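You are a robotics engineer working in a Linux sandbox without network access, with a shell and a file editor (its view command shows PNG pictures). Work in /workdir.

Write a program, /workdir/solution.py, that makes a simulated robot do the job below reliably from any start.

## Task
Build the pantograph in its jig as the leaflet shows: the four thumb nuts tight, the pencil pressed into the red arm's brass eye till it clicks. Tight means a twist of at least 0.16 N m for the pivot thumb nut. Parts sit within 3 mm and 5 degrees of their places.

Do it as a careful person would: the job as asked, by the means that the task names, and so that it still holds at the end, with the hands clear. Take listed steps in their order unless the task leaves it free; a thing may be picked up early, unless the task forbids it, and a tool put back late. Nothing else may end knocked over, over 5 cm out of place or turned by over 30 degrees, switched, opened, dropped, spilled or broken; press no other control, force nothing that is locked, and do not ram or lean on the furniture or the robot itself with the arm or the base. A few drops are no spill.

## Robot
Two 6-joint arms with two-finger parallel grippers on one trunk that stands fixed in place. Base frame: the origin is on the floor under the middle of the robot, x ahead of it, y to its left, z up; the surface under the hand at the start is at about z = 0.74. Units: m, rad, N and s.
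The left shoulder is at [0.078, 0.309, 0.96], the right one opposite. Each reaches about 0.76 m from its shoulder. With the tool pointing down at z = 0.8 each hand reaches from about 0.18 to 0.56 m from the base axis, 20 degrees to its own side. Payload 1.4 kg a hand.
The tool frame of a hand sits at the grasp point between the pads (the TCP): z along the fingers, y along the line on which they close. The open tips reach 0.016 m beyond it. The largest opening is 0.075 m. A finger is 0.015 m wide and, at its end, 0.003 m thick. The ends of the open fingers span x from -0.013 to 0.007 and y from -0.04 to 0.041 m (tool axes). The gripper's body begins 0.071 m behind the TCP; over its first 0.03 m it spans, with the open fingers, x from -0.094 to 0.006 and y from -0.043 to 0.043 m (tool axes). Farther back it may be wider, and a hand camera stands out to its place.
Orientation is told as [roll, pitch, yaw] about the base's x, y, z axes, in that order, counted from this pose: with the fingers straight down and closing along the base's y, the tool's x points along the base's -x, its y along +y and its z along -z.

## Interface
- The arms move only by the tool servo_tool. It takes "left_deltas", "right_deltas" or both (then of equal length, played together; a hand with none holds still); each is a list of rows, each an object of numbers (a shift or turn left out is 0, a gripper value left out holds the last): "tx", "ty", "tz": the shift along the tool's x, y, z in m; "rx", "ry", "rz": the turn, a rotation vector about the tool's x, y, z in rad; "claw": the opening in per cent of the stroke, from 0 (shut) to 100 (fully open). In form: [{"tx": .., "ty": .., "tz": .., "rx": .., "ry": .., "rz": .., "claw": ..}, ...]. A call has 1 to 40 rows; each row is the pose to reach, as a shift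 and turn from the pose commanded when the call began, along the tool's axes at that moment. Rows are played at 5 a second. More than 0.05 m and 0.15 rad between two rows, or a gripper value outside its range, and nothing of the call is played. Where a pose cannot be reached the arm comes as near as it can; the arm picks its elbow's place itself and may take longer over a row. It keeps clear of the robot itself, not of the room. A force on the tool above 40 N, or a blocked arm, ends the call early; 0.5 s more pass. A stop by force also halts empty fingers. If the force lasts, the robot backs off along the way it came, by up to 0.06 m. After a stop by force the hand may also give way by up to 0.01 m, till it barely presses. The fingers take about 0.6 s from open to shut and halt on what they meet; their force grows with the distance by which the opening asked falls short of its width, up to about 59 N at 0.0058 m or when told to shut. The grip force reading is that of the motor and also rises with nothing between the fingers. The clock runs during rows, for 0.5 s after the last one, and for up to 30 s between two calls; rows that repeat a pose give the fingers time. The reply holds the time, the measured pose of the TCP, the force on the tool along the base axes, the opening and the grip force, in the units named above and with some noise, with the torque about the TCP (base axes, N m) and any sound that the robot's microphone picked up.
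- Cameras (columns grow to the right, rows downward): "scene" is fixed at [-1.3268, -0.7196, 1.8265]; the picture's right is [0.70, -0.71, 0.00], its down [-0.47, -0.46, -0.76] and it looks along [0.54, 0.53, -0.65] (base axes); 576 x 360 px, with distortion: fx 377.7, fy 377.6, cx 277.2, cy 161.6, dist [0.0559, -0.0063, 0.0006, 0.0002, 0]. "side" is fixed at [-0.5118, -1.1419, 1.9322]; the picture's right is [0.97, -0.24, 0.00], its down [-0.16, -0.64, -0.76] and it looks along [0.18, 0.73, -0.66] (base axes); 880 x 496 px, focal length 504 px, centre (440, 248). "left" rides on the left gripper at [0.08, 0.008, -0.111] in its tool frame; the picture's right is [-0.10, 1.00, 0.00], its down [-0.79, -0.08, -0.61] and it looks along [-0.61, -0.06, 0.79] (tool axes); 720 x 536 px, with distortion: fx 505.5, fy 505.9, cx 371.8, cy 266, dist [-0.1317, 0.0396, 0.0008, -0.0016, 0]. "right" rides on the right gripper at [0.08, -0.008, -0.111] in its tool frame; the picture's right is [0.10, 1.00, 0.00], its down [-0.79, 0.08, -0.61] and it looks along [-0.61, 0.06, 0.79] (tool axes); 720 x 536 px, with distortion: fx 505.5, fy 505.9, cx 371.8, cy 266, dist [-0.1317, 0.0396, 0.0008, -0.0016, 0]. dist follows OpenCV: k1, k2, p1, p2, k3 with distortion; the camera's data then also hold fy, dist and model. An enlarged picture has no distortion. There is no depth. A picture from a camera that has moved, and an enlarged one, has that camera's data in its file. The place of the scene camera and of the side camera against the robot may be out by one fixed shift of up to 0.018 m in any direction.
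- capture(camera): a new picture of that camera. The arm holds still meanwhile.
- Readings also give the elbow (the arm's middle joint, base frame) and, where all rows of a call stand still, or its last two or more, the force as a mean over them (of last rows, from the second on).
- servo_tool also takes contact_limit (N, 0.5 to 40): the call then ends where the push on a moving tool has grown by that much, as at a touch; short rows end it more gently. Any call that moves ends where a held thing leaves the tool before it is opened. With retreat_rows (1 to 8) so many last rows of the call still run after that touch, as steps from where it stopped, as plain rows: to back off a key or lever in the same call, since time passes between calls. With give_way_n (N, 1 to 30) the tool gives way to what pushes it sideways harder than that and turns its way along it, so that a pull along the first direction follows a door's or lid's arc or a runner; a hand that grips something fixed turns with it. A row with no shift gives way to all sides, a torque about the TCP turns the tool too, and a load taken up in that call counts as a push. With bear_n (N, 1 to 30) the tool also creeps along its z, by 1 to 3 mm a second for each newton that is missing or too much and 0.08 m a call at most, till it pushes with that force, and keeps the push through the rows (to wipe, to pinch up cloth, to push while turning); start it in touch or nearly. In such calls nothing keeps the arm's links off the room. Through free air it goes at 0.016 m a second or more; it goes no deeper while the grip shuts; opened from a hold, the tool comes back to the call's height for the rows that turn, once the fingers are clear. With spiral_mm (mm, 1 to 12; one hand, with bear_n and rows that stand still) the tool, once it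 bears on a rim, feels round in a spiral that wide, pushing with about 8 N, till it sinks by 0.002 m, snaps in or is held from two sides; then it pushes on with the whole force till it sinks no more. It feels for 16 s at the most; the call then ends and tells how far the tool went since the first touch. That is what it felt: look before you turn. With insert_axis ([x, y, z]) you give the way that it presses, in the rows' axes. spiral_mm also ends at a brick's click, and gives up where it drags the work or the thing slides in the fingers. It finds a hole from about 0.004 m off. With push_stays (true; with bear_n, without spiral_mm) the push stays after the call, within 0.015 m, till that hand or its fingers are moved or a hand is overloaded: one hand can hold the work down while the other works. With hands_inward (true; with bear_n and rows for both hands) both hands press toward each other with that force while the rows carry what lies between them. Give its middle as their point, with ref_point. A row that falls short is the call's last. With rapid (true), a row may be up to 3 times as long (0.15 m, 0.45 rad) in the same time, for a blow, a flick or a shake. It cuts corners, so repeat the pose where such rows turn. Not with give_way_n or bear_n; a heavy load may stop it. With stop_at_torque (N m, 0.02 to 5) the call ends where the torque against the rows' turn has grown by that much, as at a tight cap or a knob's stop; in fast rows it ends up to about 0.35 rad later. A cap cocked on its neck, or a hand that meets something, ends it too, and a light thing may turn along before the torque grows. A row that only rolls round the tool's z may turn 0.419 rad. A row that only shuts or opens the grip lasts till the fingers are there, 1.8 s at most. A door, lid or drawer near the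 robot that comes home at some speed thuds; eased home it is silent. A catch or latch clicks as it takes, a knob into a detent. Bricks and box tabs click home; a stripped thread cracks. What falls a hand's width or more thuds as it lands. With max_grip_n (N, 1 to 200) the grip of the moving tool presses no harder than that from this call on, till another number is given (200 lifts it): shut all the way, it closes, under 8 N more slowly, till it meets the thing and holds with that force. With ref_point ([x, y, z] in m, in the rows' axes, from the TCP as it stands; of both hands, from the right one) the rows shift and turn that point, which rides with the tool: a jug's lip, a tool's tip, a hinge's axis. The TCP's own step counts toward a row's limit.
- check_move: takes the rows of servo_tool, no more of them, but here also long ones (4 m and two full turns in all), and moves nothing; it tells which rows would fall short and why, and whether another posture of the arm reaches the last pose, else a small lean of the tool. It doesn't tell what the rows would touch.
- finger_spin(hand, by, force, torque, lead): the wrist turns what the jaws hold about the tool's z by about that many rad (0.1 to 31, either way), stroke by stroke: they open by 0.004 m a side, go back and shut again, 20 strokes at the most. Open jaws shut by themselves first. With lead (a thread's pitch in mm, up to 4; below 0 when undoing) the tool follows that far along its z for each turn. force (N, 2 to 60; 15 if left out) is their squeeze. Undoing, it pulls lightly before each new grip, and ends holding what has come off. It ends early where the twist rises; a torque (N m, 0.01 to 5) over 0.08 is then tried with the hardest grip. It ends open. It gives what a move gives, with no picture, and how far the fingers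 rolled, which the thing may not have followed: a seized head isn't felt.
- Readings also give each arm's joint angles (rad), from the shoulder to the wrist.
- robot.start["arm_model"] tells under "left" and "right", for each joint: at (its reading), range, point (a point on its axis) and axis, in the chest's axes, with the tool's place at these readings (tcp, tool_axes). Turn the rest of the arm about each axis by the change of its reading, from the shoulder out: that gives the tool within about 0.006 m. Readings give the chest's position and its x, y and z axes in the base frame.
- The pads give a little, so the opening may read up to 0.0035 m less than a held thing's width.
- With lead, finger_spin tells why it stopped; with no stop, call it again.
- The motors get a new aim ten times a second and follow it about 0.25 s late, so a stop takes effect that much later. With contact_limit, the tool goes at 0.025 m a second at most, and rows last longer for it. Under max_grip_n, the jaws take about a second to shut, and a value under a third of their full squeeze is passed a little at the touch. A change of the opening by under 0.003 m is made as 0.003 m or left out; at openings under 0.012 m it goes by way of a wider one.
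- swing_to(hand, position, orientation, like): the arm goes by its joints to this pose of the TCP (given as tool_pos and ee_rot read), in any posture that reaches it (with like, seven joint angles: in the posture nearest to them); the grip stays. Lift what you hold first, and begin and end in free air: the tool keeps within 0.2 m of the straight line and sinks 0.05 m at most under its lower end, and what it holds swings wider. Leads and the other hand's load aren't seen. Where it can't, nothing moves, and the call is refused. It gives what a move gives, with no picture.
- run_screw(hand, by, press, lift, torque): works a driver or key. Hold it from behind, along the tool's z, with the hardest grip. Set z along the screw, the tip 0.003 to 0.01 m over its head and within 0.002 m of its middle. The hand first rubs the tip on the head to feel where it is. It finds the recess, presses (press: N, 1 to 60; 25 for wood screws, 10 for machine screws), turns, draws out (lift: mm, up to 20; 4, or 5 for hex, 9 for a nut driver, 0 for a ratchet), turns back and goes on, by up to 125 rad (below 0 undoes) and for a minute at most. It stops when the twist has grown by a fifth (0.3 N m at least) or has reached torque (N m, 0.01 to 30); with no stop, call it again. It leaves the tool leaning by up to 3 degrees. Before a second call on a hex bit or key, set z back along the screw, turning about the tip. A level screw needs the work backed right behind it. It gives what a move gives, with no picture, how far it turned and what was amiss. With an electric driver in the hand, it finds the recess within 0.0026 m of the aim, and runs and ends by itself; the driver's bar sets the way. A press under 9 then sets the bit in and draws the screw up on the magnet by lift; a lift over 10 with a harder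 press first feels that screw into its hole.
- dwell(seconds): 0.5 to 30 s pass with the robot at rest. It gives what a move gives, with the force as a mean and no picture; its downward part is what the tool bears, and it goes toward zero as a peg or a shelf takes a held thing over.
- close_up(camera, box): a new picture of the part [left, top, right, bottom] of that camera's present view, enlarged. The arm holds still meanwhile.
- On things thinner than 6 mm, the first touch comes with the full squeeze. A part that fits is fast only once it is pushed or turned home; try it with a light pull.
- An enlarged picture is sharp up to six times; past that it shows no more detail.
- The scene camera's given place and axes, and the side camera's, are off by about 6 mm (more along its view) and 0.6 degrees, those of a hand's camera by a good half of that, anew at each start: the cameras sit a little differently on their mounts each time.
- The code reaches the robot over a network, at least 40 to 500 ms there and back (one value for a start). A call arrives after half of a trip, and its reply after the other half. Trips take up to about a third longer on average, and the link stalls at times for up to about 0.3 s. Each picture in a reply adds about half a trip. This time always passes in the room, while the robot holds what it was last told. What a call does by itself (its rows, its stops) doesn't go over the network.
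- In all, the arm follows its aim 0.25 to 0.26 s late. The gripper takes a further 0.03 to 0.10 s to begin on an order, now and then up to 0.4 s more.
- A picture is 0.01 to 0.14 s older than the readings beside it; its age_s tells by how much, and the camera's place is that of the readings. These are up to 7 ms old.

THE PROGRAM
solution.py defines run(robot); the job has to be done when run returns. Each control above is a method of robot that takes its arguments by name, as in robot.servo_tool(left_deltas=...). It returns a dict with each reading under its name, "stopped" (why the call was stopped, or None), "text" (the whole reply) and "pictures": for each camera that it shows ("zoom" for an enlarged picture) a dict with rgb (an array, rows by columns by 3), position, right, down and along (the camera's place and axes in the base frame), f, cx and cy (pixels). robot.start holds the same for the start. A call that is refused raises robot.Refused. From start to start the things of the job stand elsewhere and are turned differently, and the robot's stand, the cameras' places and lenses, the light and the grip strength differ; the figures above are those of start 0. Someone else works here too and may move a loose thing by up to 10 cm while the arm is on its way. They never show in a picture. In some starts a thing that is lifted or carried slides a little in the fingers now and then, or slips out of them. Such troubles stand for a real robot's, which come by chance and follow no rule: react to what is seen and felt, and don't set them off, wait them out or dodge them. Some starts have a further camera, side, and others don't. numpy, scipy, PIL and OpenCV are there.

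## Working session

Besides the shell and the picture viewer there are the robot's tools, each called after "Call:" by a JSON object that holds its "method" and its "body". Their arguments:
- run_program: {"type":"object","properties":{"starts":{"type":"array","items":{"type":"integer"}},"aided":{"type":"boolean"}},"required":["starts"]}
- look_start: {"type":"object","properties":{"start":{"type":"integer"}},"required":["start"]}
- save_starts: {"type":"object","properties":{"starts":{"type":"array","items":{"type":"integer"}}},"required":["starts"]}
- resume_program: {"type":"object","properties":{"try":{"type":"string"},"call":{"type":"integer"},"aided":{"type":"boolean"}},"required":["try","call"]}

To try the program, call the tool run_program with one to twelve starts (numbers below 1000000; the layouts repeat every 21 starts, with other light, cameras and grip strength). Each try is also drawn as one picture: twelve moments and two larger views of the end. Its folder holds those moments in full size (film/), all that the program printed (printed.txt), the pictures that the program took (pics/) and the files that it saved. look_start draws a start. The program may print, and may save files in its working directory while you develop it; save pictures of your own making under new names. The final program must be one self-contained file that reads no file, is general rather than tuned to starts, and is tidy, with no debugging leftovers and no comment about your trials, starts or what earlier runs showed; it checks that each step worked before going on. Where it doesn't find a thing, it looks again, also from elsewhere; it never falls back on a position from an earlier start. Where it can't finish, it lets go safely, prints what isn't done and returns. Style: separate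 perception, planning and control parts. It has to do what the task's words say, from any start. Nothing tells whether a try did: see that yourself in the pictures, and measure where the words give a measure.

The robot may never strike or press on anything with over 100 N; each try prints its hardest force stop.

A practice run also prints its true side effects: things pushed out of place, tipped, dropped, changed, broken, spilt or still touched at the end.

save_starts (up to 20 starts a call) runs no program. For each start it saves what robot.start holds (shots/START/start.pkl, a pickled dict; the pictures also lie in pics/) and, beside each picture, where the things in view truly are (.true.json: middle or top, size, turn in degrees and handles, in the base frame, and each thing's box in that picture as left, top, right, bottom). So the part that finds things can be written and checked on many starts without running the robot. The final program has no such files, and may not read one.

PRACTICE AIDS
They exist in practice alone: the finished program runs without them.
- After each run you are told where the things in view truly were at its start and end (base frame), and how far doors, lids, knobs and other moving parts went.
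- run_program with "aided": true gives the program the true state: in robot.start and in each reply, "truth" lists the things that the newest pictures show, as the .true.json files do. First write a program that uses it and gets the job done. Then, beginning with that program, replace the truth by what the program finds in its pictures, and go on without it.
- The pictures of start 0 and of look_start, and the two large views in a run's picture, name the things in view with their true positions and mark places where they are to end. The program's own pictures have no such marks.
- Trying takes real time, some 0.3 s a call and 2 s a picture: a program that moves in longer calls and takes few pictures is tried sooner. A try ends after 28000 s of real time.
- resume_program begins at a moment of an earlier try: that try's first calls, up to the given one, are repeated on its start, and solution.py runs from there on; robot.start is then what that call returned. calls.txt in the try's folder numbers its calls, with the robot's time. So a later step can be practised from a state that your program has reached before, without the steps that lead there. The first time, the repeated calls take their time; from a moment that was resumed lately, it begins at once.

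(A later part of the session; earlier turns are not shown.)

```bash
cd /workdir; cat src/40_parts.py
```

```text
# ----------------------------------------------------------------------------
# Perception: finding loose things by their colours and outlines
# ----------------------------------------------------------------------------

# Limits on the logarithms of a pixel's light, red, blue (each over green) and cyan (blue over red),
# all against the table's. A material may have several sets of limits.
MATERIALS = {
    "black": ({"light": (-9, -0.25), "red": (0.09, 0.38), "blue": (-0.05, 0.4)},
              {"light": (-9, -0.62), "red": (0.01, 0.54), "blue": (-0.22, 0.4), "cyan": (-9, 0.08)}),
    "white": ({"light": (-0.4, 9), "red": (0.1, 0.37), "blue": (-0.04, 0.4)},),
    "steel": ({"light": (-0.6, 9), "red": (0.08, 0.38), "blue": (-0.05, 0.4)},),
    "teal": ({"light": (-9, 0.3), "cyan": (0.075, 0.7), "red": (-0.7, 0.05), "blue": (-0.06, 0.28)},
             {"light": (-0.5, 0.45), "cyan": (-0.03, 0.7), "red": (-0.1, 0.13), "blue": (0.07, 0.25)}),
    "blue": ({"red": (-0.9, 0.12), "blue": (0.28, 9)},),
    "red": ({"red": (0.6, 9), "blue": (-0.09, 0.4)},),
    "yellow": ({"light": (0, 9), "red": (0.08, 0.5), "blue": (-9, -0.24)},),
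    "gold": ({"red": (0.1, 1.0), "blue": (-9, -0.45)}, {"red": (0.08, 0.42), "blue": (-9, -0.27)}),
    "brown": ({"light": (-9, 0.2), "red": (0.47, 0.85), "blue": (-0.55, -0.08)},),
    "wood": ({"light": (-0.4, 9), "red": (0.15, 0.52), "blue": (-0.27, -0.04)},),
    "table": ({"light": (-0.7, 9), "red": (-0.08, 0.09), "blue": (-0.14, 0.09), "cyan": (-0.2, 0.1)},),
}
USUAL_TABLE = np.array([115, 148, 125])
Finding = namedtuple("Finding", "kind pose score")
Match = namedtuple("Match", "gain cover pose")


def table_colour(picture):
    colours = picture.smooth[::4, ::4][picture.hidden[::4, ::4] == 0]
    red, green, blue = colours.T
    table = colours[(green > 1.1 * red) & (green > 1.02 * blue) & (blue > 0.85 * red) & (green > 50)]
    return np.median(table, 0) if len(table) > 600 else None


class Materials(dict):
    """For each material, how well each pixel fits it: from 0 to 1, and 0 where hidden."""

    def __init__(self, picture, table):
        red, green, blue = np.log((picture.smooth + 4) / (table + 4)).astype(np.float32).transpose(2, 0, 1)
        glare = np.clip((picture.smooth[..., 1] - 215) / 40, 0, 1)
        self.channels = {"light": green, "red": red - green, "blue": (blue - green) * (1 + 0.7 * glare),
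                         "cyan": blue - red}
        self.visible = (picture.hidden == 0).astype(np.float32)

    def __missing__(self, stuff):
        fits = [np.minimum.reduce([np.minimum(self.channels[name] - low, high - self.channels[name])
                                   / (0.25 if name == "light" else 0.06) for name, (low, high) in limits.items()])
                for limits in MATERIALS[stuff]]
        self[stuff] = np.clip(0.5 + np.maximum.reduce(fits), 0, 1) * self.visible
        return self[stuff]


def window(image, low, high):
    """A part of an image, with zeros beyond its border."""
    return cv2.warpAffine(image, np.array([[1.0, 0, -low[0]], [0, 1, -low[1]]]), tuple(map(int, high - low)),
                          flags=cv2.INTER_NEAREST)


def match_outline(picture, materials, shape, T, reach=0, firmness=100):
    """How well a shape covers its materials, at the best shift within reach pixels, and its pose there."""
    pieces = [(piece.stuff, piece.solid.at(T)) for piece in shape.pieces if piece.solid]
    middle = pieces[0][1].middle
    rim = int(np.clip(0.004 * picture.scale(middle), 3, 14))
    at = np.clip(picture.project(apply(T, shape.corners)), -300, 1000)
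    low, high = at.min(0).astype(int) - rim - 1, at.max(0).astype(int) + rim + 2
    labels = np.zeros((high - low)[::-1], np.uint8)
    stuffs = list(dict.fromkeys(stuff for stuff, _ in pieces))
    for stuff, solid in sorted(pieces, key=lambda piece: -norm(piece[1].middle - picture.eye)):
        outline = cv2.convexHull(((picture.project(solid.corners) - low) * 4).round().astype(np.int32))
        cv2.fillConvexPoly(labels, outline, 1 + stuffs.index(stuff), shift=2)
    gain = 0
    ground = np.maximum(*(window(materials[stuff], low - reach, high + reach) for stuff in ("table", "wood")))
    for label, stuff in enumerate(stuffs, 1):
        inside = (labels == label).astype(np.float32)
        around = cv2.dilate(inside, np.ones((2 * rim + 1, 2 * rim + 1), np.uint8)) * (labels == 0)
        image = window(materials[stuff], low - reach, high + reach)
        gain += (cv2.matchTemplate(image, inside - 0.4 * around, cv2.TM_CCORR)
                 - 0.5 * cv2.matchTemplate(ground * (1 - image), inside, cv2.TM_CCORR))
    _, best, _, place = cv2.minMaxLoc(gain)
    point = picture.nearest(picture.project(middle) + place - reach, middle, firmness)
    return Match(best, best / (1 + np.count_nonzero(labels)), shifted(T, point - middle))


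def surrounded(picture, materials, centre, radius, stuff):
    """The share of a material on a visible circle of pixels."""
    pixels = centre + radius * ring_edges(0, 1, 48).point[:, :2]
    shown = picture.shows(pixels)
    return picture.sample(materials[stuff], pixels)[shown].sum() / max(shown.sum(), 20)


@functools.cache
def resting_poses(kind, astray):
    """The ways in which a thing may rest on a floor at z = 0, with its main piece over the origin."""
    steps = np.arange(24) * np.pi / 12
    turns = [rz(a) for a in steps[:{"thumb nut": 1, "pencil": 0, "post holder": 12}.get(kind, 6)]]
    tilts = {"pivot post": (1.57, 1.05), "tracer post": (1.57, 1.05), "anchor block": (1.57,), "pencil": (1.75, 1.35)}
    turns += [rz(a) @ ry(tilt) for a in steps for tilt in tilts.get(kind, ())]
    if kind == "thumb nut" and astray:
        turns += [ry(np.pi)] + [rz(a) @ ry(1.57) for a in steps]
    shape = SHAPES[kind]
    return [pose(-R @ shape.solids[0].middle * (1, 1, 0) - Z * (shape.corners @ R[2]).min(), R) for R in turns]


def in_own_axes(T, shift, turn, about):
    """The covariance of T's twist, from deviations in the base's axes at one of its points."""
    carry = adjoint(inv(T) @ pose(apply(T, about)))
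    return carry @ spread(shift, turn) @ carry.T


def refine(picture, shape, T, reach, tilt, shift=0.01, rise=0.0004):
    covariance = in_own_axes(T, (shift, shift, rise), (tilt, tilt, 0.2), shape.solids[0].middle)
    scale = picture.scale(T[:3, 3])
    return fit_edges([(picture, shape.edges)], T, covariance, narrowing(reach, 3 * shape.roughness * scale))


def blobs(mask, thinnest=3):
    mask = cv2.morphologyEx(mask.astype(np.uint8), cv2.MORPH_OPEN, np.ones((thinnest, thinnest), np.uint8))
    _, labels, stats, centres = cv2.connectedComponentsWithStats(mask)
    return [(labels == k, stats[k], centres[k]) for k in np.argsort(-stats[:, 4])[:40] if k and stats[k, 4] > 40]


def rate(picture, materials, kind, fit):
    """How much a fitted pose explains, and how far it can be believed."""
    shape = SHAPES[kind]
    shown = picture.shows(picture.project(apply(fit.pose, shape.corners))).mean()
    rare = 0.3 < fit.pose[2, 2] < 0.9 or (kind == "anchor block" and fit.pose[2, 2] < 0.9)
    match = match_outline(picture, materials, shape, fit.pose, 1)
    return (match.gain * (0.5 + fit.support) * (0.85 if rare else 1),
            Finding(kind, fit.pose, min(0.5 * (match.cover + fit.support * shown), 0.25 + fit.support)))


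def best_pose(picture, materials, kind, rests, pixel, floor, reach):
    """Tries the ways of resting for a thing whose main piece shows near a pixel."""
    shape, matches = SHAPES[kind], []
    for rest in rests:
        point = picture.on_level(pixel, floor + apply(rest, shape.solids[0].middle)[2])[0]
        matches.append(match_outline(picture, materials, shape, shifted(rest, (*point[:2], floor)), reach))
    matches.sort(key=lambda match: -match.gain)
    if matches[0].cover < 0.3:
        return None
    tried = matches[:2]
    for upright in (1, 0, -1):
        tried += [m for m in matches[2:] if abs(m.pose[2, 2] - upright) < 0.3 and m.gain > 0.75 * matches[0].gain][:1]
    scale = picture.scale(matches[0].pose[:3, 3])
    fits = [refine(picture, shape, m.pose, max(3, 0.0025 * scale), 0.02 if abs(m.pose[2, 2]) > 0.9 else 0.08)
            for m in tried]
    return max((rate(picture, materials, kind, fit) for fit in fits), key=lambda rated: rated[0])[1]


def find_compact(picture, materials, kind, floor_at, known, astray):
    """Finds things of a kind that is about as long as wide. floor_at maps a pixel to the floor under it."""
    shape, found, seeds = SHAPES[kind], [], []
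    main = shape.solids[0]
    explained = np.zeros_like(picture.hidden)
    for solid in known:
        picture.paint(explained, solid.corners, 2)
    for thinnest in (3, 3, *(int(picture.f[0] / parts) | 1 for parts in (75, 46))):
        mask = (materials[shape.pieces[0].stuff] > 0.5) & (explained == 0)
        for _, (_, _, width, height, area), centre in blobs(mask, thinnest):
            floor, ground = floor_at(centre)
            size = picture.scale(picture.on_level(centre, floor)[0]) * main.radius
            if not 0.4 < area / size ** 2 < 9 or max(width, height) > 8 * size:
                continue
            ground = "brown" if kind == "pencil in stand" else ground
            radius = max(width, height) / 2
            if ground is None or surrounded(picture, materials, centre, radius + 0.3 * size, ground) < 0.2:
                continue
            if any(norm(centre - seed) < 0.25 * size for seed in seeds):
                continue
            seeds.append(centre)
            reach = int(max(0.5 * size, radius - 0.5 * size))
            finding = best_pose(picture, materials, kind, resting_poses(kind, astray), centre, floor, reach)
            if finding and finding.score > (0.62 if kind == "thumb nut" else 0.55):
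                found.append(finding)
                picture.paint(explained, apply(finding.pose, shape.corners), 3)
    return found


def refit_compact(picture, materials, shape, T):
    """Fits a thing near where it is known. In a level view that fits poorly, it may be nearer or farther."""
    middle = apply(T, shape.solids[0].middle)
    scale, sight = picture.scale(middle), unit(middle - picture.eye)
    matched = match_outline(picture, materials, shape, T, int(0.012 * scale), firmness=2).pose
    near = best_fit(refine(picture, shape, guess, 0.002 * scale, 0.04, 0.003, 0.002) for guess in (matched, T))
    if near.support > 0.6 or sight[2] < -0.65:
        return near
    far = best_fit(refine(picture, shape, shifted(matched, sight * farther), 0.002 * scale, 0.04, 0.003, 0.002)
                   for farther in (-0.016, -0.008, 0.008, 0.016, 0.024))
    return far if far.support > 0.72 else near


def guess_bar(picture, stuff, pixels, half, top):
    """The pose of a level arm that covers some pixels with its top at a given height, and the share that shows."""
    points = picture.on_level(pixels, top - 0.001)
    middle = np.median(points, 0)
    for _ in range(3):
        _, sizes, axes = np.linalg.svd(points - points.mean(0), full_matrices=False)
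        aside = abs((points - middle) @ axes[1])
        points, middle = points[aside <= max(0.013, np.median(aside))], points.mean(0)
    length, width = sizes[:2] / np.sqrt(len(points))
    if length < 0.014 or not 0.003 < width < 0.009:
        return None
    axis = -axes[0] * np.sign(axes[0, 0])
    along = np.arange(-0.35, 0.35, 0.002)
    track = picture.project(middle + axis * along[:, None, None] + axes[1] * np.array([-0.0055, 0.0055])[:, None])
    dazzled = picture.colours(track).max((1, 2)) > 245
    profile = np.maximum(2 * picture.sample(stuff, track).max(1), dazzled) - 1
    profile *= picture.shows(track).all(1)
    apart = abs(along - along[:, None])
    score = (np.where(apart < half, 1, -1.0 * (apart < half + 0.02)) * profile).sum(1)
    best = score.argmax()
    if (score > score[best] - 1.5).sum() > 8 or score[best] < 22:
        return None
    T = pose((middle + axis * along[best]) * (1, 1, 0) + Z * (top - ARM_THICKNESS), rz(heading(axis)))
    return T, score[best] * 0.001 / half


def refine_bar(picture, shape, T, reach, rise, slope):
    covariance = in_own_axes(T, (0.01, 0.01, rise), (0, 0, 0.2), shape.middle)
    covariance += spread(0, (0.006 + 0.3 * slope, slope, 0))
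    scale = picture.scale(T[:3, 3])
    return fit_edges([(picture, shape.edges)], T, covariance, narrowing(reach * scale, 3 * shape.roughness * scale))


def refit_bar(picture, shape, T, astray):
    """Fits an arm near where it is known. One that has gone astray may lie higher or lower, and slope."""
    if not astray:
        return refine_bar(picture, shape, T, 0.005, 0.002, 0.01)
    sight = unit(apply(T, shape.middle) - picture.eye)
    return best_fit(refine_bar(picture, shape, shifted(T, sight * farther), 0.005, 0.004, 0.06)
                    for farther in (0, -0.008, 0.008, -0.016, 0.016))


def find_bars(picture, materials, kind, floor_under, astray):
    """Finds the arms of a kind. They lie on their rest; one that has gone astray may lie at any height and slope."""
    shape, found = SHAPES[kind], []
    stuff, half = materials[shape.pieces[0].stuff] * (picture.hidden == 0), shape.pieces[0].half[0]
    ways = [(REST_TOP, 0.0004, 0.01)] + [(TABLE + height, 0.004, 0.1) for height in np.arange(6 * astray) * 0.01]
    for mask, _, _ in blobs(stuff > 0.5)[:4]:
        options = []
        for bottom, rise, slope in ways:
            guess = guess_bar(picture, stuff, np.argwhere(mask)[::7, ::-1], half, bottom + ARM_THICKNESS)
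            if guess is None:
                continue
            fit = refine_bar(picture, shape, guess[0], 0.003, rise, slope)
            underside = apply(fit.pose, np.outer((-0.8, 0, 0.8), X * half))
            if fit.support - slope > 0.6 and all(point[2] > floor_under(point) - 0.003 for point in underside):
                options.append((fit.support - slope, fit, guess[1]))
        if options:
            _, fit, share = max(options, key=lambda option: option[0])
            T = fit.pose
            if kind == "pencil arm":
                beside_eye = [[(x, y, ARM_THICKNESS) for y in (-0.006, 0.006)] for x in (PITCH, -PITCH)]
                ends = picture.project(apply(T, beside_eye))
                red = (2 * picture.sample(stuff, ends).mean(1) - 1) * picture.shows(ends).all(1)
                T = T @ pose(R=rz(np.pi * (red[0] > red[1] + 0.5)))
            found.append(Finding(kind, T, fit.support * min(1.0, 0.5 + 0.6 * share)))
    return found
```

```bash
cd /workdir; cat src/50_scene.py
```

```text
# ----------------------------------------------------------------------------
# Perception: the scene as it is known, kept up to date from the hand cameras
# ----------------------------------------------------------------------------

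LARGEST_FIRST = ("post holder", "pencil in stand", "anchor block", "tracer post", "pivot post", "thumb nut", "pencil")
# How a peg may be caught in its socket: its rise, its shift, its tilt and its yaw.
PERCHES = ((0, 0, 0, 0), (0.003, 0, 0.12, 0), (0.006, 0, 0.3, 0),
           (0.008, 0.004, 0, 0), (0.008, 0.003, 0, 0.4), (0.008, 0.003, 0, -0.4))


class Thing:
    def __init__(self, kind, T, score=1.0):
        self.kind, self.pose, self.score = kind, T, score
        self.seat, self.misses = None, 0

    @property
    def shape(self):
        return SHAPES[self.kind]

    @property
    def solids(self):
        return self.shape.at(self.pose)

    @property
    def middle(self):
        return self.solids[0].middle

    def matches(self, finding):
        apart = apply(inv(self.pose), apply(finding.pose, self.shape.solids[0].middle)) - self.shape.solids[0].middle
        return finding.kind == self.kind and norm(apart * ((0.1, 1, 1) if self.kind in BARS else 1)) < 0.016


def pixel_doubt(picture, T, covariance, points):
    """How far, in pixels, the visible points of a body may lie from where they are expected."""
    at = picture.project(apply(T, points))
    J = np.stack([picture.project(apply(T @ from_twist(d * 1e-5), points)) - at for d in np.eye(6)], -1) / 1e-5
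    variance = np.einsum("nak,kl,nal->n", J, covariance, J)[picture.shows(at)]
    return float(np.sqrt(np.percentile(variance, 80))) if len(variance) else 0.0


class Scene:
    GRID = np.stack(np.meshgrid(np.arange(-0.348, 0.65, 0.004), np.arange(-0.748, 0.95, 0.004), -JIG_THICKNESS,
                                indexing="ij"), -1)[:, :, 0]

    def __init__(self):
        self.jig = None
        self.things, self.astray = [], set()
        self.table_colours = {}
        self.seen_table, self.seen_white = np.zeros((2, *self.GRID.shape[:2]), bool)

    def loose(self, *kinds):
        return sorted((thing for thing in self.things if thing.kind in kinds and thing.seat is None),
                      key=lambda thing: -thing.score)

    def seated(self, seat):
        return next((thing for thing in self.things if thing.seat == seat), None)

    def on_board(self, point):
        place = apply(inv(self.jig), point)[:2]
        return bool((BOARD[0, :2] < place).all() and (place < BOARD[2, :2]).all())

    def floor_under(self, point):
        return self.jig[2, 3] if self.on_board(point) else TABLE

    def fixtures(self):
        """The jig, its prop, and the rails under the arms that lie on their rest."""
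        solids = SHAPES["board"].at(self.jig @ pose(BOARD.mean(0))) + SHAPES["prop"].at(self.jig @ PROP)
        for thing in self.loose(*BARS):
            if not self.on_board(thing.middle):
                solids += [SHAPES["rail"].solids[0].at(thing.pose @ pose(X * x)) for x in (-0.045, 0.045)]
        return solids

    def paper(self):
        """The cells of the table that the leaflet covers."""
        covered = self.seen_white & ~self.seen_table & (self.GRID[..., 0] > BOARD[2, 0] + 0.02)
        covered = cv2.morphologyEx(covered.astype(np.uint8), cv2.MORPH_CLOSE, np.ones((15, 15), np.uint8))
        return cv2.morphologyEx(covered * ~self.seen_table, cv2.MORPH_OPEN, np.ones((13, 13), np.uint8)) > 0

    def view(self, arm, data):
        """A picture from where the camera truly is, with the gripper masked."""
        arm.calibration.drift(arm.q)
        picture, tool = Picture(data, arm.calibration.camera(arm.q, arm.slack)), arm.pose
        if arm.held:
            arm.held.pose = tool @ arm.hold
        return picture.without([solid.at(tool) for solid in fingers(arm.opening) + [RAIL]], picture.f[0] / 100)

    def materials(self, arm, picture):
        colour = table_colour(picture) if picture.dist.any() or arm.name not in self.table_colours else None
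        if colour is not None:
            self.table_colours[arm.name] = colour
        return Materials(picture, self.table_colours.get(arm.name, USUAL_TABLE))

    def locate_hand(self, arm, picture):
        """Corrects the arm's calibration, and the picture's pose, by the jig's edges."""
        calibration, found = arm.calibration, None
        edges = jig_edges([thing.seat for thing in self.things])
        if self.jig is None:
            found = detect_jig(picture)
            if found is None:
                return False
            self.jig = pose([*found.pose[:2, 3], TABLE + JIG_THICKNESS], rz(heading(found.pose[:, 0])))
        H = calibration.sensitivity(arm.q, arm.slack, self.jig)
        covariance = calibration.doubt(H) + spread(0.0001, 0.0003)
        reach, guess = 2.5 * pixel_doubt(picture, self.jig, covariance, edges.point), self.jig
        if found or calibration.last_fix is None or reach > picture.f[0] / 12:
            found = found or detect_jig(picture)
            if found is None:
                return False
            reach, guess = 4, found.pose
        hiding = [solid for thing in self.things for solid in thing.solids] + SHAPES["prop"].at(self.jig @ PROP)
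        fit = fit_edges([(picture.without(hiding, picture.f[0] / 120), lambda eye: edges)], guess, covariance,
                        narrowing(max(reach, picture.f[0] / 80)), self.jig)
        if fit.support < 0.6 or fit.count < 25:
            return False
        calibration.learn(H, covariance, to_twist(inv(self.jig) @ fit.pose), fit.information)
        calibration.last_fix = fit
        picture.pose = self.jig @ inv(fit.pose) @ picture.pose
        return True

    def floor_at(self, picture, pixel):
        """The height and the material of what a small thing at a pixel would stand on."""
        point = picture.on_level(pixel, self.jig[2, 3] + 0.004)[0]
        place = apply(inv(self.jig), point)[:2]
        if self.on_board(point):
            return self.jig[2, 3], "wood"
        return TABLE, "table" if (WORK_AREA[0] < place).all() and (place < WORK_AREA[1]).all() else None

    def detect(self, arm, picture, materials, kinds):
        """Finds loose things of some kinds. Large ones come first, as their colours also fit smaller ones."""
        board, prop = self.fixtures()[:2]
        picture, floor_at = picture.without(blockers=[board]), functools.partial(self.floor_at, picture)
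        known = [prop] + [solid for thing in self.things if thing.seat or thing is arm.held for solid in thing.solids]
        unexplained = picture.without(known[1:])
        found = [finding for kind in BARS if kind in kinds or kind == "anchor arm"
                 for finding in find_bars(unexplained, materials, kind, self.floor_under, kind in self.astray)]
        known += [solid for thing in self.loose(*BARS) for solid in thing.solids]
        for kind in LARGEST_FIRST:
            if kind in kinds:
                others = [solid for finding in found if finding.kind != "post holder"
                          for solid in SHAPES[finding.kind].at(finding.pose)]
                found += find_compact(picture, materials, kind, floor_at, known + others, kind in self.astray)
        return [self.sunk(picture, finding) for finding in found]

    def search(self, arm, picture, kinds):
        """Takes in the things of some kinds that a picture shows, and returns them. Drops those that have gone."""
        materials = self.materials(arm, picture)
        found, seen = self.detect(arm, picture, materials, kinds), []
        for thing in self.loose(*kinds):
            missed = thing is not arm.held and not any(map(thing.matches, found))
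            if missed and self.has_gone(thing, picture, materials):
                self.things.remove(thing)
        for finding in found:
            distance = norm(finding.pose[:3, 3] - picture.eye)
            score = finding.score - 0.3 * distance
            if distance > 0.5:
                continue
            known = next((thing for thing in self.things if thing.matches(finding)), None)
            if known is None:
                known = Thing(finding.kind, finding.pose, score)
                self.things.append(known)
            if known.seat is None and known is not arm.held and score > known.score - 0.03:
                known.pose, known.score = finding.pose, score
                seen.append(known)
        pixels = picture.project(apply(self.jig, self.GRID))
        shown = picture.shows(pixels)
        self.seen_table |= shown & (picture.sample(materials["table"], pixels) > 0.9)
        self.seen_white |= shown & (picture.sample(materials["white"], pixels) > 0.6)
        return seen

    def sunk(self, picture, finding):
        """A post that seems to stand over a socket stands lower, with its foot in it or, if square to it, its block."""
        if finding.kind not in POSTS or finding.pose[2, 2] < 0.9:
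            return finding
        middle = apply(finding.pose, SHAPES[finding.kind].solids[0].middle)
        square_on = abs(wrap(heading((inv(self.jig) @ finding.pose)[:, 0]), np.pi / 2)) < 0.1
        point = picture.on_level(picture.project(middle), middle[2] - (0.016 if square_on else 0.008))[0]
        sockets = apply(self.jig, [SEAT[seat] for seat in POST_SEATS])
        if abs(sockets - point)[:, :2].max(1).min() > 0.007:
            return finding
        return finding._replace(pose=shifted(finding.pose, point - middle))

    def has_gone(self, thing, picture, materials):
        others = [solid for other in self.things if other is not thing for solid in other.solids]
        if picture.without(blockers=others).sees(apply(thing.pose, thing.shape.skin)).mean() < 0.8:
            return False
        reach = int(0.005 * picture.scale(thing.middle))
        return match_outline(picture, materials, thing.shape, thing.pose, reach).cover < 0.3

    def measure(self, picture, materials, thing):
        """Fits a loose thing near where it is known, as this camera sees it. None if it is hidden."""
        others = [solid for other in self.things if other is not thing for solid in other.solids]
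        picture = picture.without(blockers=others + self.fixtures()[:1])
        if picture.sees(apply(thing.pose, thing.shape.skin)).mean() < (0.1 if thing.kind in BARS else 0.35):
            return None
        if thing.kind in BARS:
            return refit_bar(picture, thing.shape, thing.pose, thing.kind in self.astray)
        return refit_compact(picture, materials, thing.shape, thing.pose)

    def doubt(self, thing):
        """A thing that is missed again and again is dropped."""
        thing.score, thing.misses = thing.score - 0.15, thing.misses + 1
        if thing.score < 0.25 and thing in self.things:
            self.things.remove(thing)

    def behind_work(self, picture, thing):
        """A picture in which the jig and the other parts in it block the view."""
        others = [solid for other in self.things if other is not thing and (other.seat or other.kind in BARS)
                  for solid in other.solids]
        return picture.without(blockers=others + self.fixtures()[:1])

    def measure_seated(self, picture, thing, place):
        """Fits a thing in its place, at the height at which it fits best."""
        picture = self.behind_work(picture, thing)
        scale, fits = picture.scale(place[:3, 3]), []
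        for rise in (0, 0.003, 0.006, 0.009, 0.014):
            T = shifted(place, Z * rise)
            slant = 0.01 if thing.kind in BARS else 0.03
            covariance = in_own_axes(T, (0.0007, 0.0007, 0.002), slant, thing.shape.middle)
            fits.append(fit_edges([(picture, thing.shape.edges)], T, covariance,
                                  narrowing(max(0.0025 * scale, 5), 3 * thing.shape.roughness * scale)))
        return max(fits, key=lambda fit: fit.support * min(fit.count, 30))

    def occupant(self, arm, pictures, peg):
        """Fits a peg that sits in its socket, leans in it or is perched on its rim, to views from several sides."""
        place, scale, fits = peg.pose, pictures[0].scale(peg.middle), []
        mouth = place[:3, 3] * (1, 1, 0) + Z * self.jig[2, 3]
        views = [(self.behind_work(picture, peg), peg.shape.edges) for picture in pictures]
        directions = ring_edges(0, 1, 8).point @ rz(np.pi / 8) @ place[:3, :3].T
        for (rise, shift, tilt, yaw), out in itertools.product(PERCHES, directions):
            T = turned(shifted(place, Z * rise + out * shift), np.cross(Z, out) * tilt, mouth) @ pose(R=rz(yaw))
            covariance = in_own_axes(T, 0.002, (0.08, 0.08, 0.25), apply(inv(T), mouth))
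            fits.append(fit_edges(views, T, covariance, narrowing(0.003 * scale, 0.0008 * scale)))
        fit = best_fit(fits)
        cover = max(match_outline(picture, self.materials(arm, picture), peg.shape, fit.pose, 2).cover
                    for picture in pictures)
        if fit.support < 0.6 or cover < 0.5:
            return None
        peg.pose = fit.pose
        self.things = [thing for thing in self.things if thing.seat or not thing.matches(peg)] + [peg]
        return peg


def tool_picture(arm, data):
    """A picture in the tool's frame."""
    calibration = arm.calibration
    return Picture(data, calibration.mount @ from_twist(calibration.x[Calibration.CAMERA])).without([RAIL])


def locate_fingers(arm, pictures):
    """Corrects the camera's mount by the fingers' edges in pairs of a picture and the opening."""
    views = [(tool_picture(arm, data), lambda eye, edges=finger_edges(opening): edges) for data, opening in pictures]
    H = np.zeros((6, 36))
    H[:, Calibration.CAMERA] = -adjoint(views[0][0].pose)
    covariance = arm.calibration.doubt(H) + spread(0.0001, 0.0003)
    fit = fit_edges(views, np.eye(4), covariance, (24, 16, 12, 8, 5, 3, 2, 2), noise=0.8)
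    if fit.support > 0.6:
        arm.calibration.learn(H, covariance, to_twist(fit.pose), fit.information)
    return fit.support > 0.6


def locate_held(arm, data):
    """Fits the held thing's pose in the tool's frame. It can slide and swing between the pads, or roll if round."""
    shape, hold, grasp = arm.held.shape, arm.hold, arm.grasp
    pads = fingers(grasp.width + 0.0008)
    picture = tool_picture(arm, data).without(pads if arm.held.kind in POSTS else (), 4, pads)
    pad = apply(hold, grasp.point)
    across = hold[:3, 0] if arm.held.kind in BARS else unit(np.cross(Y, pad - picture.eye))
    scale = picture.scale(hold[:3, 3])

    def fit_from(slide, swing, shift, turn):
        covariance = in_own_axes(hold, (shift, 0.0004, shift), (0.008, turn, 0.008), grasp.point)
        covariance[5, 5] += (0.12 * grasp.round * (arm.held.kind in PEGS)) ** 2
        guess = shifted(turned(hold, Y * swing, pad), across * slide)
        reaches = narrowing(0.004 * scale, 3 * shape.roughness * scale)
        return fit_edges([(picture, shape.edges)], guess, covariance, reaches, hold)

    def merit(fit):
        return fit.merit * np.exp(-(norm(rotvec(fit.pose[:3, :3] @ hold[:3, :3].T)) / 0.6) ** 2)

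    near = fit_from(0, 0, 0.0015, 0.05)
    swings = (0,) if near.support > 0.7 else (0, -0.2, 0.2, -0.4, 0.4)
    slides = np.linspace(-0.01, 0.01, 5)
    far = max((fit_from(slide, swing, 0.004, 0.2) for slide in slides for swing in swings), key=merit)
    slipped = merit(far) > 1.1 * near.merit and far.support > min(0.78, near.support + 0.22) and far.count > 18
    fit = far if slipped else near
    return with_old_depth(fit, hold, picture.eye) if arm.held.kind == "thumb nut" else fit


def with_old_depth(fit, old, eye):
    """Seen from its side, a nut shows too little of its rims to tell how far away it is."""
    sight = unit(old[:3, 3] - eye)
    share = np.interp(-sight @ old[:3, 2], (0.3, 0.5), (1, 0))
    return fit._replace(pose=shifted(fit.pose, -sight * share * ((fit.pose - old)[:3, 3] @ sight)))
```

```bash
cd /workdir; cat src/80_worker.py
```

```text
# ----------------------------------------------------------------------------
# Control: looking around, going about, and taking things
# ----------------------------------------------------------------------------

STOCK = {"pivot post": 3, "tracer post": 1, "anchor block": 1, "anchor arm": 1, "link arm": 2, "pencil arm": 1,
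         "thumb nut": 4, "pencil in stand": 1, "post holder": 1}
LOOKOUTS = {"right": ((-0.07, -0.32), (0.08, -0.38), (0.27, -0.34), (0.29, -0.1), (-0.03, -0.1)),
            "left": ((0.29, 0.03), (0.1, 0.34), (-0.03, 0.05))}
SMALL_KINDS = tuple(kind for kind in STOCK if kind not in BARS)
GENTLE_GRIP = 8
GRASP_WITHIN = np.array([0.0015, 0.0015, 0.0015, 0.03, 0.03, 0.03])


def kinds_like(kind):
    """The kinds that are looked for together with one."""
    return BARS if kind in BARS else SMALL_KINDS + ("pencil",) * (kind == "pencil")


def zoom_box(picture, point, scale):
    """The part of a whole picture that shows a point's surroundings at a given number of pixels per metre."""
    size = np.array([picture.width, picture.height])
    half = size / 2 * np.clip(picture.scale(point) / scale, 0.2, 1)
    centre = np.clip(picture.project(point), half, size - half)
    return np.r_[centre - half, centre + half]


def within_reach(arm, tool, planned, pad):
    """A tool pose as it is or, at the edge of the reach, turned about its pads toward the pose that was planned."""
    for share in (0, 0.5, 1):
        target = turned(tool, rotvec(planned[:3, :3] @ tool[:3, :3].T) * share, apply(tool, pad))
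        if norm(arm.reachable(target) - target) < 0.0035:
            return target
    raise Trouble("the part is out of reach")


class Worker:
    def __init__(self, robot):
        self.arms = [Arm(robot, "right"), Arm(robot, "left")]
        self.scene, self.origins = Scene(), {}
        self.random, self.misses = np.random.default_rng(0), 0

    def look(self, arm):
        picture = self.scene.view(arm, arm.picture())
        self.scene.locate_hand(arm, picture)
        return picture

    def look_closely(self, arm, picture, point, scale):
        if scale < 1.3 * picture.scale(point):
            return picture
        return self.scene.view(arm, arm.picture(zoom_box(picture, point, scale)))

    def clear_way(self, arm):
        for other in self.arms:
            if other is not arm and not other.parked:
                self.park(other)

    def travel(self, arm, goal, opening=None):
        """Takes a hand to the goal's joint angles, with the other one out of the way."""
        self.clear_way(arm)
        self.fly(arm, goal, opening)

    def fly(self, arm, goal, opening=None):
        if arm.parked or not arm.in_step:
            arm.synchronise()
        arm.parked = False
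        route = [goal] if self.scene.jig is None or arm.calibration.last_fix is None else transit(
            arm, Terrain(self.scene, arm.held), goal, max(arm.opening, opening or 0))
        arm.run(route, opening)

    def park(self, arm):
        self.fly(arm, arm.home)
        arm.parked = True

    def go_and_look(self, arm, point, distance=0.33, yaws=None, opening=STROKE, steepness=(0, 1)):
        terrain = Terrain(self.scene, arm.held) if arm.calibration.last_fix else None
        goal = view_pose(arm, terrain, point, distance, yaws, steepness)
        if goal is None:
            return None
        self.travel(arm, goal, None if arm.held else opening)
        return self.look(arm)

    def calibrate(self, arm):
        """Finds the jig with an arm's camera, and the fingers in front of it."""
        side = -arm.chain.side
        spots = [(x, y, TABLE) for x in (0.45, 0.36, 0.56) for y in (0.1, 0.33, -0.08, 0.22)]
        if self.scene.jig is not None:
            spots = 4 * [apply(self.scene.jig, (0.08, 0.05 * side, 0))]
        for spot in spots:
            self.go_and_look(arm, spot + self.random.uniform(-1, 1, 3) * (0.03, 0.03, 0), 0.38)
            if arm.calibration.last_fix:
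                break
        else:
            raise Trouble(f"the {arm.name} camera does not find the jig")
        for turn in (0.5, -0.4, 0):
            pictures = []
            for opening, swing in ((STROKE, turn), (0, -turn)):
                spot = apply(self.scene.jig, (0.05, 0.09 * side, 0))
                self.go_and_look(arm, spot, 0.27, [heading(spot - arm.chain.shoulder) + swing], opening)
                pictures.append((arm.last_picture, arm.opening))
            if locate_fingers(arm, pictures):
                return
        raise Trouble(f"the {arm.name} camera does not find the fingers")

    def survey(self, arms, kinds, enough):
        """Looks over the table, then from other sides and with the fingers otherwise, till enough is found."""
        first = not self.scene.things
        for variation, opening in ((not first, STROKE), (1, 0), (1, STROKE)):
            for arm, (x, y) in ((arm, spot) for arm in arms for spot in LOOKOUTS[arm.name]):
                if variation and enough():
                    return
                dx, dy, turn = self.random.uniform(-1, 1, 3) * (0.05, 0.05, 0.8) * variation
                point = apply(self.scene.jig, (x + dx, y + dy, -JIG_THICKNESS))
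                yaws = heading(point - arm.chain.shoulder) + turn + np.linspace(-0.3, 0.3, 3)
                picture = self.go_and_look(arm, point, yaws=yaws, opening=opening) or self.go_and_look(arm, point)
                if picture is not None:
                    self.scene.search(arm, picture, kinds)

    def prepare(self):
        for arm in self.arms:
            raised = shifted(arm.pose, Z * (1.04 - arm.pose[2, 3]))
            arm.run([np.clip(arm.motors(raised), *JOINT_RANGE.T), arm.home])
            arm.parked = True
        for arm in self.arms[::-1]:
            self.calibrate(arm)
        self.survey(self.arms, STOCK, lambda: all(len(self.scene.loose(kind)) >= STOCK[kind] for kind in STOCK))

    def inspect(self, arm, thing, tool=None):
        """Searches round a thing from close by, from the side on which it is to be taken. Tells what it saw."""
        yaw = heading(thing.middle - arm.chain.shoulder) if tool is None else heading(tool[:3, 1]) - np.pi / 2
        yaws = yaw + (0, 0.6, -0.6)[self.misses % 3] + np.linspace(-0.3, 0.3, 5)
        distance = 0.3 if thing.kind in BARS else 0.21
        picture = (self.go_and_look(arm, thing.middle, distance, yaws, steepness=(0.68, 1))
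                   or self.go_and_look(arm, thing.middle, distance, steepness=(0.68, 1)))
        score, thing.score, seen = thing.score, 0, []
        if picture is not None:
            picture = self.look_closely(arm, picture, thing.middle, 500 / distance)
            seen = self.scene.search(arm, picture, kinds_like(thing.kind))
        self.misses = 0 if thing in seen else self.misses + 1
        if self.misses:
            thing.score = score
            self.scene.doubt(thing)
        return seen

    def seek(self, kinds, point, enough):
        """Searches round a point from several sides, till enough is found."""
        arm = self.nearest_arm(point)
        for turn, distance in ((0, 0.33), (0.6, 0.28), (-0.6, 0.28)):
            if not enough():
                yaws = heading(point - arm.chain.shoulder) + turn + np.linspace(-0.2, 0.2, 3)
                picture = self.go_and_look(arm, point, distance, yaws)
                if picture is not None:
                    self.scene.search(arm, picture, kinds)

    def views_of(self, arm, thing, place, turns):
        """Close pictures of a place from the given sides; a side of None is where the hand stands."""
        middle = apply(place, thing.shape.middle)
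        for turn in turns:
            if turn is None:
                picture = self.look(arm)
            else:
                yaws = heading(middle - arm.chain.shoulder) + turn + np.linspace(-0.2, 0.2, 3)
                picture = self.go_and_look(arm, middle, 0.3 if thing.kind in BARS else 0.2, yaws, steepness=(0.5, 0.75))
            if picture is not None:
                yield picture if thing.kind in BARS else self.look_closely(arm, picture, middle, 4300)

    def nearest_arm(self, point):
        return min(self.arms, key=lambda arm: norm(point - arm.chain.shoulder) + 0.05 * arm.parked)

    def examine(self, arm, thing):
        """Measures a loose thing between the open fingers."""
        picture = self.look(arm)
        if thing.kind not in BARS:
            picture = self.look_closely(arm, picture, thing.middle, 4300)
        fit = self.scene.measure(picture, self.scene.materials(arm, picture), thing)
        if fit and fit.support < 0.5:
            self.scene.doubt(thing)
            raise Trouble(f"the {thing.kind} is not where it was")
        if fit:
            thing.pose = fit.pose

    def take_hold(self, thing, move):
        """Shuts the fingers on a thing. Tells the pose at which the tool was aimed."""
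        arm, grasp = move.arm, move.grasp
        opening, pad = grasp.width + FINGER_ROOM, apply(inv(grasp.tool), grasp.point)
        planned = thing.pose @ grasp.tool
        self.travel(arm, arm.motors(shifted(planned, Z * HOVER)), opening)
        arm.move(shifted(planned, Z * 0.022), 0.012)
        self.examine(arm, thing)
        ideal = thing.pose @ grasp.tool
        target = within_reach(arm, ideal, planned, pad)
        arm.settle(shifted(target, Z * 0.02), GRASP_WITHIN * (1.5, 1.5, 4, 1.5, 1.5, 1.5), pad)
        arm.run(arm.lowering(arm.poise(target, pad, GRASP_WITHIN, 0.006), pad))
        if grasp.rough:
            arm.grip(0, GENTLE_GRIP)
        arm.grip(0)
        if arm.empty or not (grasp.rough or arm.spans(grasp.width)):
            width = arm.opening
            arm.grip(max(opening, width + FINGER_ROOM))
            raise Trouble(f"the fingers closed to {width:.4f} m on the {thing.kind}")
        slip = to_twist(inv(arm.pose @ pose(pad)) @ ideal @ pose(pad)) * (1, 0, 1, 0, 1, 0)
        arm.held, arm.grasp, arm.hold = thing, grasp, pose(pad) @ from_twist(slip) @ pose(-pad) @ inv(grasp.tool)
        if thing.kind not in self.origins or not self.scene.on_board(thing.middle):
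            self.origins[thing.kind.removesuffix(" in stand")] = thing.pose
        return target

    def pick(self, thing, move):
        tool = self.take_hold(thing, move)
        if thing.kind == "pencil in stand":
            self.scene.things.append(Thing("pencil stand", thing.pose))
            thing.kind = "pencil"
            move.arm.rise(0.06, 0.005, tool)
        else:
            move.arm.rise(HOVER, start=tool)

    def drag(self, thing, plan):
        """Draws a thing nearer with a fingertip or a rake on its top. An upright one is only brushed, as it topples."""
        arm, tip, planned = plan.press.arm, plan.press.tip, thing.middle
        self.travel(arm, arm.motors(shifted(plan.tools[0], Z * 0.025)), None if arm.held else STROKE)
        self.examine(arm, thing)
        tools = [shifted(tool, thing.middle - planned - Z * 0.008) for tool in plan.tools]
        arm.run(arm.lowering(arm.poise(tools[0], tip, GRASP_WITHIN, 0.018), tip))
        force = 0.5 if thing.pose[2, 2] > 0.9 else 2.5
        route = [arm.q] + [arm.motors(between(*pair, share)) for pair in zip(tools, tools[1:]) for share in (0.5, 1)]
        arm.run(route, point=tip, forces=[-Z * force] * len(route))
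        thing.pose = shifted(thing.pose, apply(tools[-1], tip) - apply(tools[0], tip))
        arm.rise(HOVER)

    def rake(self, thing, plan):
        """Borrows a peg as a longer finger to draw a thing nearer, and puts it back."""
        arm = plan.move.arm
        self.pick(plan.peg, plan.move)
        place = plan.peg.pose
        try:
            drag = plan_drag(self.scene, [arm], thing)
            if drag is None:
                raise Trouble(f"the {thing.kind} is out of reach")
            self.drag(thing, drag)
        finally:
            self.carry(arm, place)
            self.lay_down(arm, place)
            self.let_go(arm)

    def lean_on(self, plan, force=8):
        """Sets the shut fingertips on the work, and leaves them pressing on it."""
        arm = plan.arm
        self.fly(arm, arm.motors(shifted(plan.tool, Z * HOVER)), 0)
        self.look(arm)
        route = arm.lowering(arm.poise(plan.tool, plan.tip, GRASP_WITHIN, 0.01), plan.tip)
        forces = np.outer([0] * len(route) + [0.3, 0.7, 1, 1], -Z * force)
        arm.run(route + route[-1:] * 4, forces=forces, point=plan.tip)

    def press(self, point):
        """Presses a point of the work down. Tells which arm did it."""
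        plan = plan_press(self.scene, self.arms, point)
        if plan is None:
            raise Trouble("no hand can press the work down")
        self.clear_way(plan.arm)
        self.lean_on(plan)
        plan.arm.rise(HOVER)
        return plan.arm

    def check_hold(self, arm):
        """Measures the hand against the jig, and the held thing against the hand."""
        if arm.empty:
            raise Trouble(f"the {arm.held.kind} slipped out of the fingers")
        picture = self.look(arm)
        if arm.grasp.rough:
            return
        data = arm.last_picture
        if arm.held.kind not in BARS:
            data = arm.picture(zoom_box(picture, apply(arm.held.pose, arm.held.shape.middle), 6000))
        fit = locate_held(arm, data)
        if fit.support > 0.55:
            arm.hold = fit.pose

    def carry(self, arm, goal):
        """Brings the held thing over a goal, and measures how it is held."""
        self.travel(arm, arm.motors(shifted(goal, Z * 0.04) @ inv(arm.hold)))
        self.check_hold(arm)

    def let_go(self, arm):
        arm.held.pose, arm.held = arm.load, None
        arm.grip(arm.grasp.width + FINGER_ROOM)
        arm.rise(HOVER)

    def lay_down(self, arm, goal):
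        arm.work([(shifted(goal, Z * 0.008), 0 * Z, 4), (shifted(goal, -Z * 0.002), 0 * Z, 4)], arm.held.shape.middle)
```

```bash
cd /workdir; cat src/90_job.py
```

```text
# ----------------------------------------------------------------------------
# The job: the leaflet's steps, each one checked, and what is done when one goes wrong
# ----------------------------------------------------------------------------

MOST_FAILURES = 10
SEATED_WITHIN = 0.002


def kinds_for(step):
    return ("pencil in stand", "pencil") if step.kind == "pencil" else (step.kind,)


class Job(Fitter):
    def __init__(self, robot):
        super().__init__(robot)
        self.ready, self.done, self.failures = False, set(), Counter()
        self.last_place = WORK_POINT

    def first_move(self, thing, step):
        """The first move that brings a part to its place, or a rough pinch where it is hard to grasp, or None."""
        move = plan_move(self.scene, self.arms, thing, self.scene.jig @ step.place)
        if thing.kind not in BARS and (move is None or move.strain > AWKWARD):
            pinch = plan_pinch(self.scene, self.arms, thing)
            if pinch and (move is None or pinch.strain < move.strain):
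                return pinch
        return move

    def choose(self, step):
        """The loose part that is best taken for a step: after a failure, one that lies at the step's place."""
        goal = self.scene.jig @ step.place

        def found():
            return self.scene.loose(*kinds_for(step))

        def cost(thing):
            move = plan_move(self.scene, self.arms, thing, goal)
            return (move.cost if move else 2 * AWKWARD) - 12 * min(thing.score, 0.7)

        if not found():
            self.scene.astray.update([step.kind] if self.failures[step.name] else [])
            for point in (self.last_place, goal[:3, 3]):
                self.seek(kinds_like(step.kind), point, found)
            self.survey(self.arms, kinds_like(step.kind), found)
        if not found():
            raise Trouble(f"no {step.kind} is found")
        fallen = [thing for thing in found()
                  if self.failures[step.name] and norm((thing.middle - goal[:3, 3])[:2]) < 0.035]
        left = STOCK.get(step.kind, 1) - sum(thing.kind == step.kind for thing in self.scene.things if thing.seat)
        likely = fallen or found()[:max(left, 1)]
        return min(likely, key=cost) if len(likely) > 1 else likely[0]

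    def find(self, step):
        """Chooses a part, and makes sure by a close look that it is still there. Tells it and its first move."""
        checked = []
        for _ in range(10):
            thing = self.choose(step)
            move, self.last_place = self.first_move(thing, step), thing.middle
            if thing in checked:
                return thing, move
            arm, tool = (move.arm, thing.pose @ move.grasp.tool) if move else (self.nearest_arm(thing.middle), None)
            checked += self.inspect(arm, thing, tool)
            checked += [thing] * (thing.misses > 1)
        raise Trouble(f"no {step.kind} is found")

    def occupant(self, step):
        """The peg that an earlier attempt has left in or on a step's socket, or None."""
        if step.kind not in PEGS or not self.failures[step.name]:
            return None
        peg = Thing(step.kind, self.scene.jig @ step.place)
        arm = self.nearest_arm(peg.middle)
        pictures = list(self.views_of(arm, peg, peg.pose, (0, 0.6, -0.6)))
        return self.scene.occupant(arm, pictures, peg) if pictures else None

    def draw_nearer(self, thing):
        """Drags a far thing in with a fingertip or, where that barely reaches, with a rake. Tells whether it could."""
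        drag = plan_drag(self.scene, self.arms, thing)
        easy = drag and drag.press.arm.motors(drag.press.tool)[2] > EASY_ELBOW
        rake = None if easy else plan_rake(self.scene, self.nearest_arm(thing.middle), thing)
        if rake:
            self.rake(thing, rake)
        elif drag:
            self.drag(thing, drag)
        return bool(rake or drag)

    def fetch(self, step):
        """Brings a part over its place, by way of the jig where it has to be taken anew."""
        occupant = self.occupant(step)
        for _ in range(9):
            thing, move = (occupant, self.first_move(occupant, step)) if occupant else self.find(step)
            occupant = None
            if (move is None or move.strain > AWKWARD + 3) and self.draw_nearer(thing):
                continue
            if move is None:
                self.scene.doubt(thing)
                break
            self.pick(thing, move)
            if move.goal is None:
                self.set_down(move.arm)
                continue
            self.carry(move.arm, move.goal)
            if move.final:
                return move
            self.lay_down(move.arm, move.goal)
            self.let_go(move.arm)
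        raise Trouble(f"the {step.kind} cannot be brought to its place")

    def height_in_place(self, arm, thing, step):
        """How far a thing stands above its place, or None if it is not seen there from any of three sides.

        A peg that leans toward the camera looks much like an upright one, so a poor sight of it needs a second one.
        """
        place = nearest_alike(thing.kind, self.scene.jig @ step.place, thing.pose)
        heights = []
        for picture in self.views_of(arm, thing, place, (None, 0.55, -0.55)):
            fit = self.scene.measure_seated(picture, thing, place)
            off = apply(fit.pose - place, thing.shape.middle)
            if fit.support > 0.6 and fit.count > 20 and norm(off[:2]) < 0.003 and off[2] > -0.003:
                again = any(abs(off[2] - height) < 0.003 for height in heights)
                if thing.kind not in PEGS or fit.support > 0.8 or again:
                    thing.pose = shifted(place, Z * off[2])
                    return off[2]
                heights.append(off[2])
        return None

    def confirm(self, arm, thing, step):
        """Makes sure by sight that a thing sits in its place. One that hangs part way down is pressed home."""
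        height = self.height_in_place(arm, thing, step)
        if height is not None and SEATED_WITHIN < height < (np.inf if step.studs else 0.0065):
            holes = [apply(inv(thing.pose) @ self.scene.jig, SEAT[stud])[0] for stud in step.studs]
            for x in [hole - np.copysign(0.03, hole) for hole in holes] or [0]:
                arm = self.press(apply(thing.pose, (x, 0, thing.shape.corners[:, 2].max())))
            height = self.height_in_place(arm, thing, step)
        if height is None or height > SEATED_WITHIN + 0.001:
            self.find_anew(thing)
            raise Trouble(f"the {thing.kind} does not sit in its place")
        thing.pose, thing.seat = shifted(thing.pose, -Z * height), step.name

    def perform(self, step):
        ways = {"pencil": self.fit_pencil, "thumb nut": self.fit_nut, "joint": self.bed_down}
        ways.get(step.kind, self.fit_part)(step)
        self.done.add(step.name)

    def place(self, step):
        """Puts a part in its place, unless it is there already. Tells the part, and a hand that is near it."""
        thing = self.scene.seated(step.name)
        if thing:
            return thing, self.nearest_arm(thing.middle)
        move = self.fetch(step)
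        thing = move.arm.held
        if step.kind in PEGS:
            self.plug(move.arm, move.goal)
        elif step.kind in BARS:
            self.thread(move.arm, move.goal, step.studs)
        else:
            self.cap(move.arm, move.goal)
        thing.seat = step.name
        self.let_go(move.arm)
        return thing, move.arm

    def clear_socket(self, step):
        """Takes away an arm that has come to lie over a peg's place."""
        for bar in self.scene.loose(*BARS):
            socket = apply(inv(bar.pose) @ self.scene.jig, SEAT[step.name])
            over = abs(socket[:2]) < bar.shape.pieces[0].half[:2] + 0.016
            move = over.all() and plan_move(self.scene, self.arms, bar, bar.pose)
            if move:
                self.pick(bar, move)
                self.set_down(move.arm)

    def fit_part(self, step):
        if step.kind in PEGS:
            self.clear_socket(step)
        thing, arm = self.place(step)
        self.confirm(arm, thing, step)

    def fit_nut(self, step):
        """A nut is lifted again only if it is seen perched on the stud's tip, as it may have caught the thread."""
        nut, arm = self.place(step)
        height = self.height_in_place(arm, nut, step)
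        if height is None:
            self.find_anew(nut)
            raise Trouble("the nut is not seen on its stud")
        if height > THREAD_LENGTH + 0.0035:
            nut.seat = None
            raise Trouble("the nut is not on its stud")
        arm = self.tighten(nut, self.scene.jig @ step.place)
        if not self.is_down(arm, nut, step) and not self.is_down(self.press_nut(nut), nut, step):
            raise Trouble("the nut is not down on the arms")

    def is_down(self, arm, nut, step):
        height = self.height_in_place(arm, nut, step)
        return height is not None and height < SEATED_WITHIN + 0.0005

    def press_nut(self, nut):
        return self.press(apply(nut.pose, Z * NUT_HEIGHT))

    def fit_pencil(self, step):
        """A pencil that already stands in the eye is not lifted again, as the whole frame might come with it."""
        pencil = self.scene.seated(step.name)
        if pencil:
            move = plan_move(self.scene, self.arms, pencil, pencil.pose)
            if move is None:
                raise Trouble("no hand can press the pencil")
            self.take_hold(pencil, move)
        else:
            move = self.fetch(step)
            pencil = move.arm.held
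            self.enter_eye(move.arm, move.goal)
        pencil.seat = step.name
        with self.frame_held_down(move.arm):
            clicked = self.press_home(move.arm, move.goal)
        if not clicked:
            self.confirm(move.arm, pencil, step)
            raise Trouble("the pencil does not click in")

    @contextlib.contextmanager
    def frame_held_down(self, busy):
        """A push on the eye levers the frame up, so the left hand leans on the left joint while the right one works."""
        right, left = self.arms
        plan = plan_press(self.scene, [left], apply(self.scene.seated("left nut").pose, Z * NUT_HEIGHT))
        helping = busy is right and plan is not None
        if helping:
            self.lean_on(plan, 10)
        yield
        if helping:
            left.rise(HOVER)

    def bed_down(self, step):
        """Presses a joint into its socket, out of which the pencil's push may have levered it."""
        nut_step = next(other for other in NUT_STEPS if other.studs == step.studs)
        nut = self.scene.seated(nut_step.name)
        if not self.is_down(self.press_nut(nut), nut, nut_step):
            raise Trouble("the joint does not go down in its socket")

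    def regroup(self, step):
        """After a setback: gets the hands empty and clear, and finds what has fallen."""
        if step.kind in BARS:
            self.scene.astray.add(step.kind)
            self.reopen_posts(step)
        for arm in self.arms:
            if not arm.parked:
                arm.troubles.append(arm.pose)
            if arm.held and arm.held.seat is None and arm.empty:
                self.recover_fallen(arm, step)
            else:
                self.release(arm)

    def reopen_posts(self, step):
        """An arm that did not go on may have disturbed its posts, so those that are still bare are checked again."""
        covered = {stud for group in LEAFLET for other in group if other.name in self.done for stud in other.studs}
        self.done -= set(step.studs) - covered

    def find_anew(self, thing):
        """Forgets where a thing was, and searches for it round there."""
        self.scene.things = [other for other in self.scene.things if other is not thing]
        self.scene.astray.add(thing.kind)
        count = len(self.scene.loose(thing.kind))
        below = thing.middle * (1, 1, 0) + Z * TABLE
        self.seek(kinds_like(thing.kind), below, lambda: len(self.scene.loose(thing.kind)) > count)

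    def release(self, arm):
        if arm.held is None:
            if arm.pose[2, 3] < CRUISE:
                arm.rise(HOVER, opening=arm.opening + FINGER_ROOM, fingers_first=True)
        elif arm.held.seat or arm.empty:
            self.let_go(arm)
        else:
            self.set_down(arm)

    def recover_fallen(self, arm, step):
        """Finds what has slipped out of a hand. Over its place, it may have fallen into it."""
        thing = arm.held
        thing.pose, arm.held = arm.load, None
        arm.rise(0.03, opening=STROKE)
        off = apply(self.scene.jig @ step.place - thing.pose, thing.shape.middle)
        if thing.kind == step.kind and norm(off) < 0.06 and self.height_in_place(arm, thing, step) is not None:
            thing.seat = step.name
        else:
            self.find_anew(thing)

    def set_down(self, arm):
        arm.rise(0.03, 0.008)
        goal = plan_set_down(self.scene, arm)
        if goal is None:
            goal = self.origins[arm.held.kind]
        self.carry(arm, goal)
        self.lay_down(arm, goal)
        self.let_go(arm)

    def next_step(self):
        """The step of the leaflet's first unfinished picture that has failed least."""
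        for group in LEAFLET:
            steps = [step for step in group if step.name not in self.done]
            if steps:
                return min(steps, key=lambda step: self.failures[step.name] // 2)
        return None

    def build(self):
        """Works through the leaflet. Whatever goes wrong in a step, the hands are cleared and it is tried again."""
        upset = None
        while (step := self.next_step()) and self.failures[step.name] < MOST_FAILURES:
            try:
                if upset:
                    self.regroup(upset)
                    upset = None
                elif not self.ready:
                    self.prepare()
                    self.ready = True
                else:
                    self.perform(step)
            except Exception as setback:
                print(f"{step.name}: {setback}")
                self.failures[step.name] += 1
                upset = step

    def withdraw(self):
        for arm in self.arms:
            for action in (self.release, self.park):
                try:
                    action(arm)
                except Exception as setback:
                    print(f"withdrawing the {arm.name} arm: {setback}")


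def run(robot):
    job = Job(robot)
    job.build()
    job.withdraw()
    undone = [step.name for group in LEAFLET for step in group if step.name not in job.done]
    print("Not done: " + ", ".join(undone) if undone else "The pantograph is built.")
```

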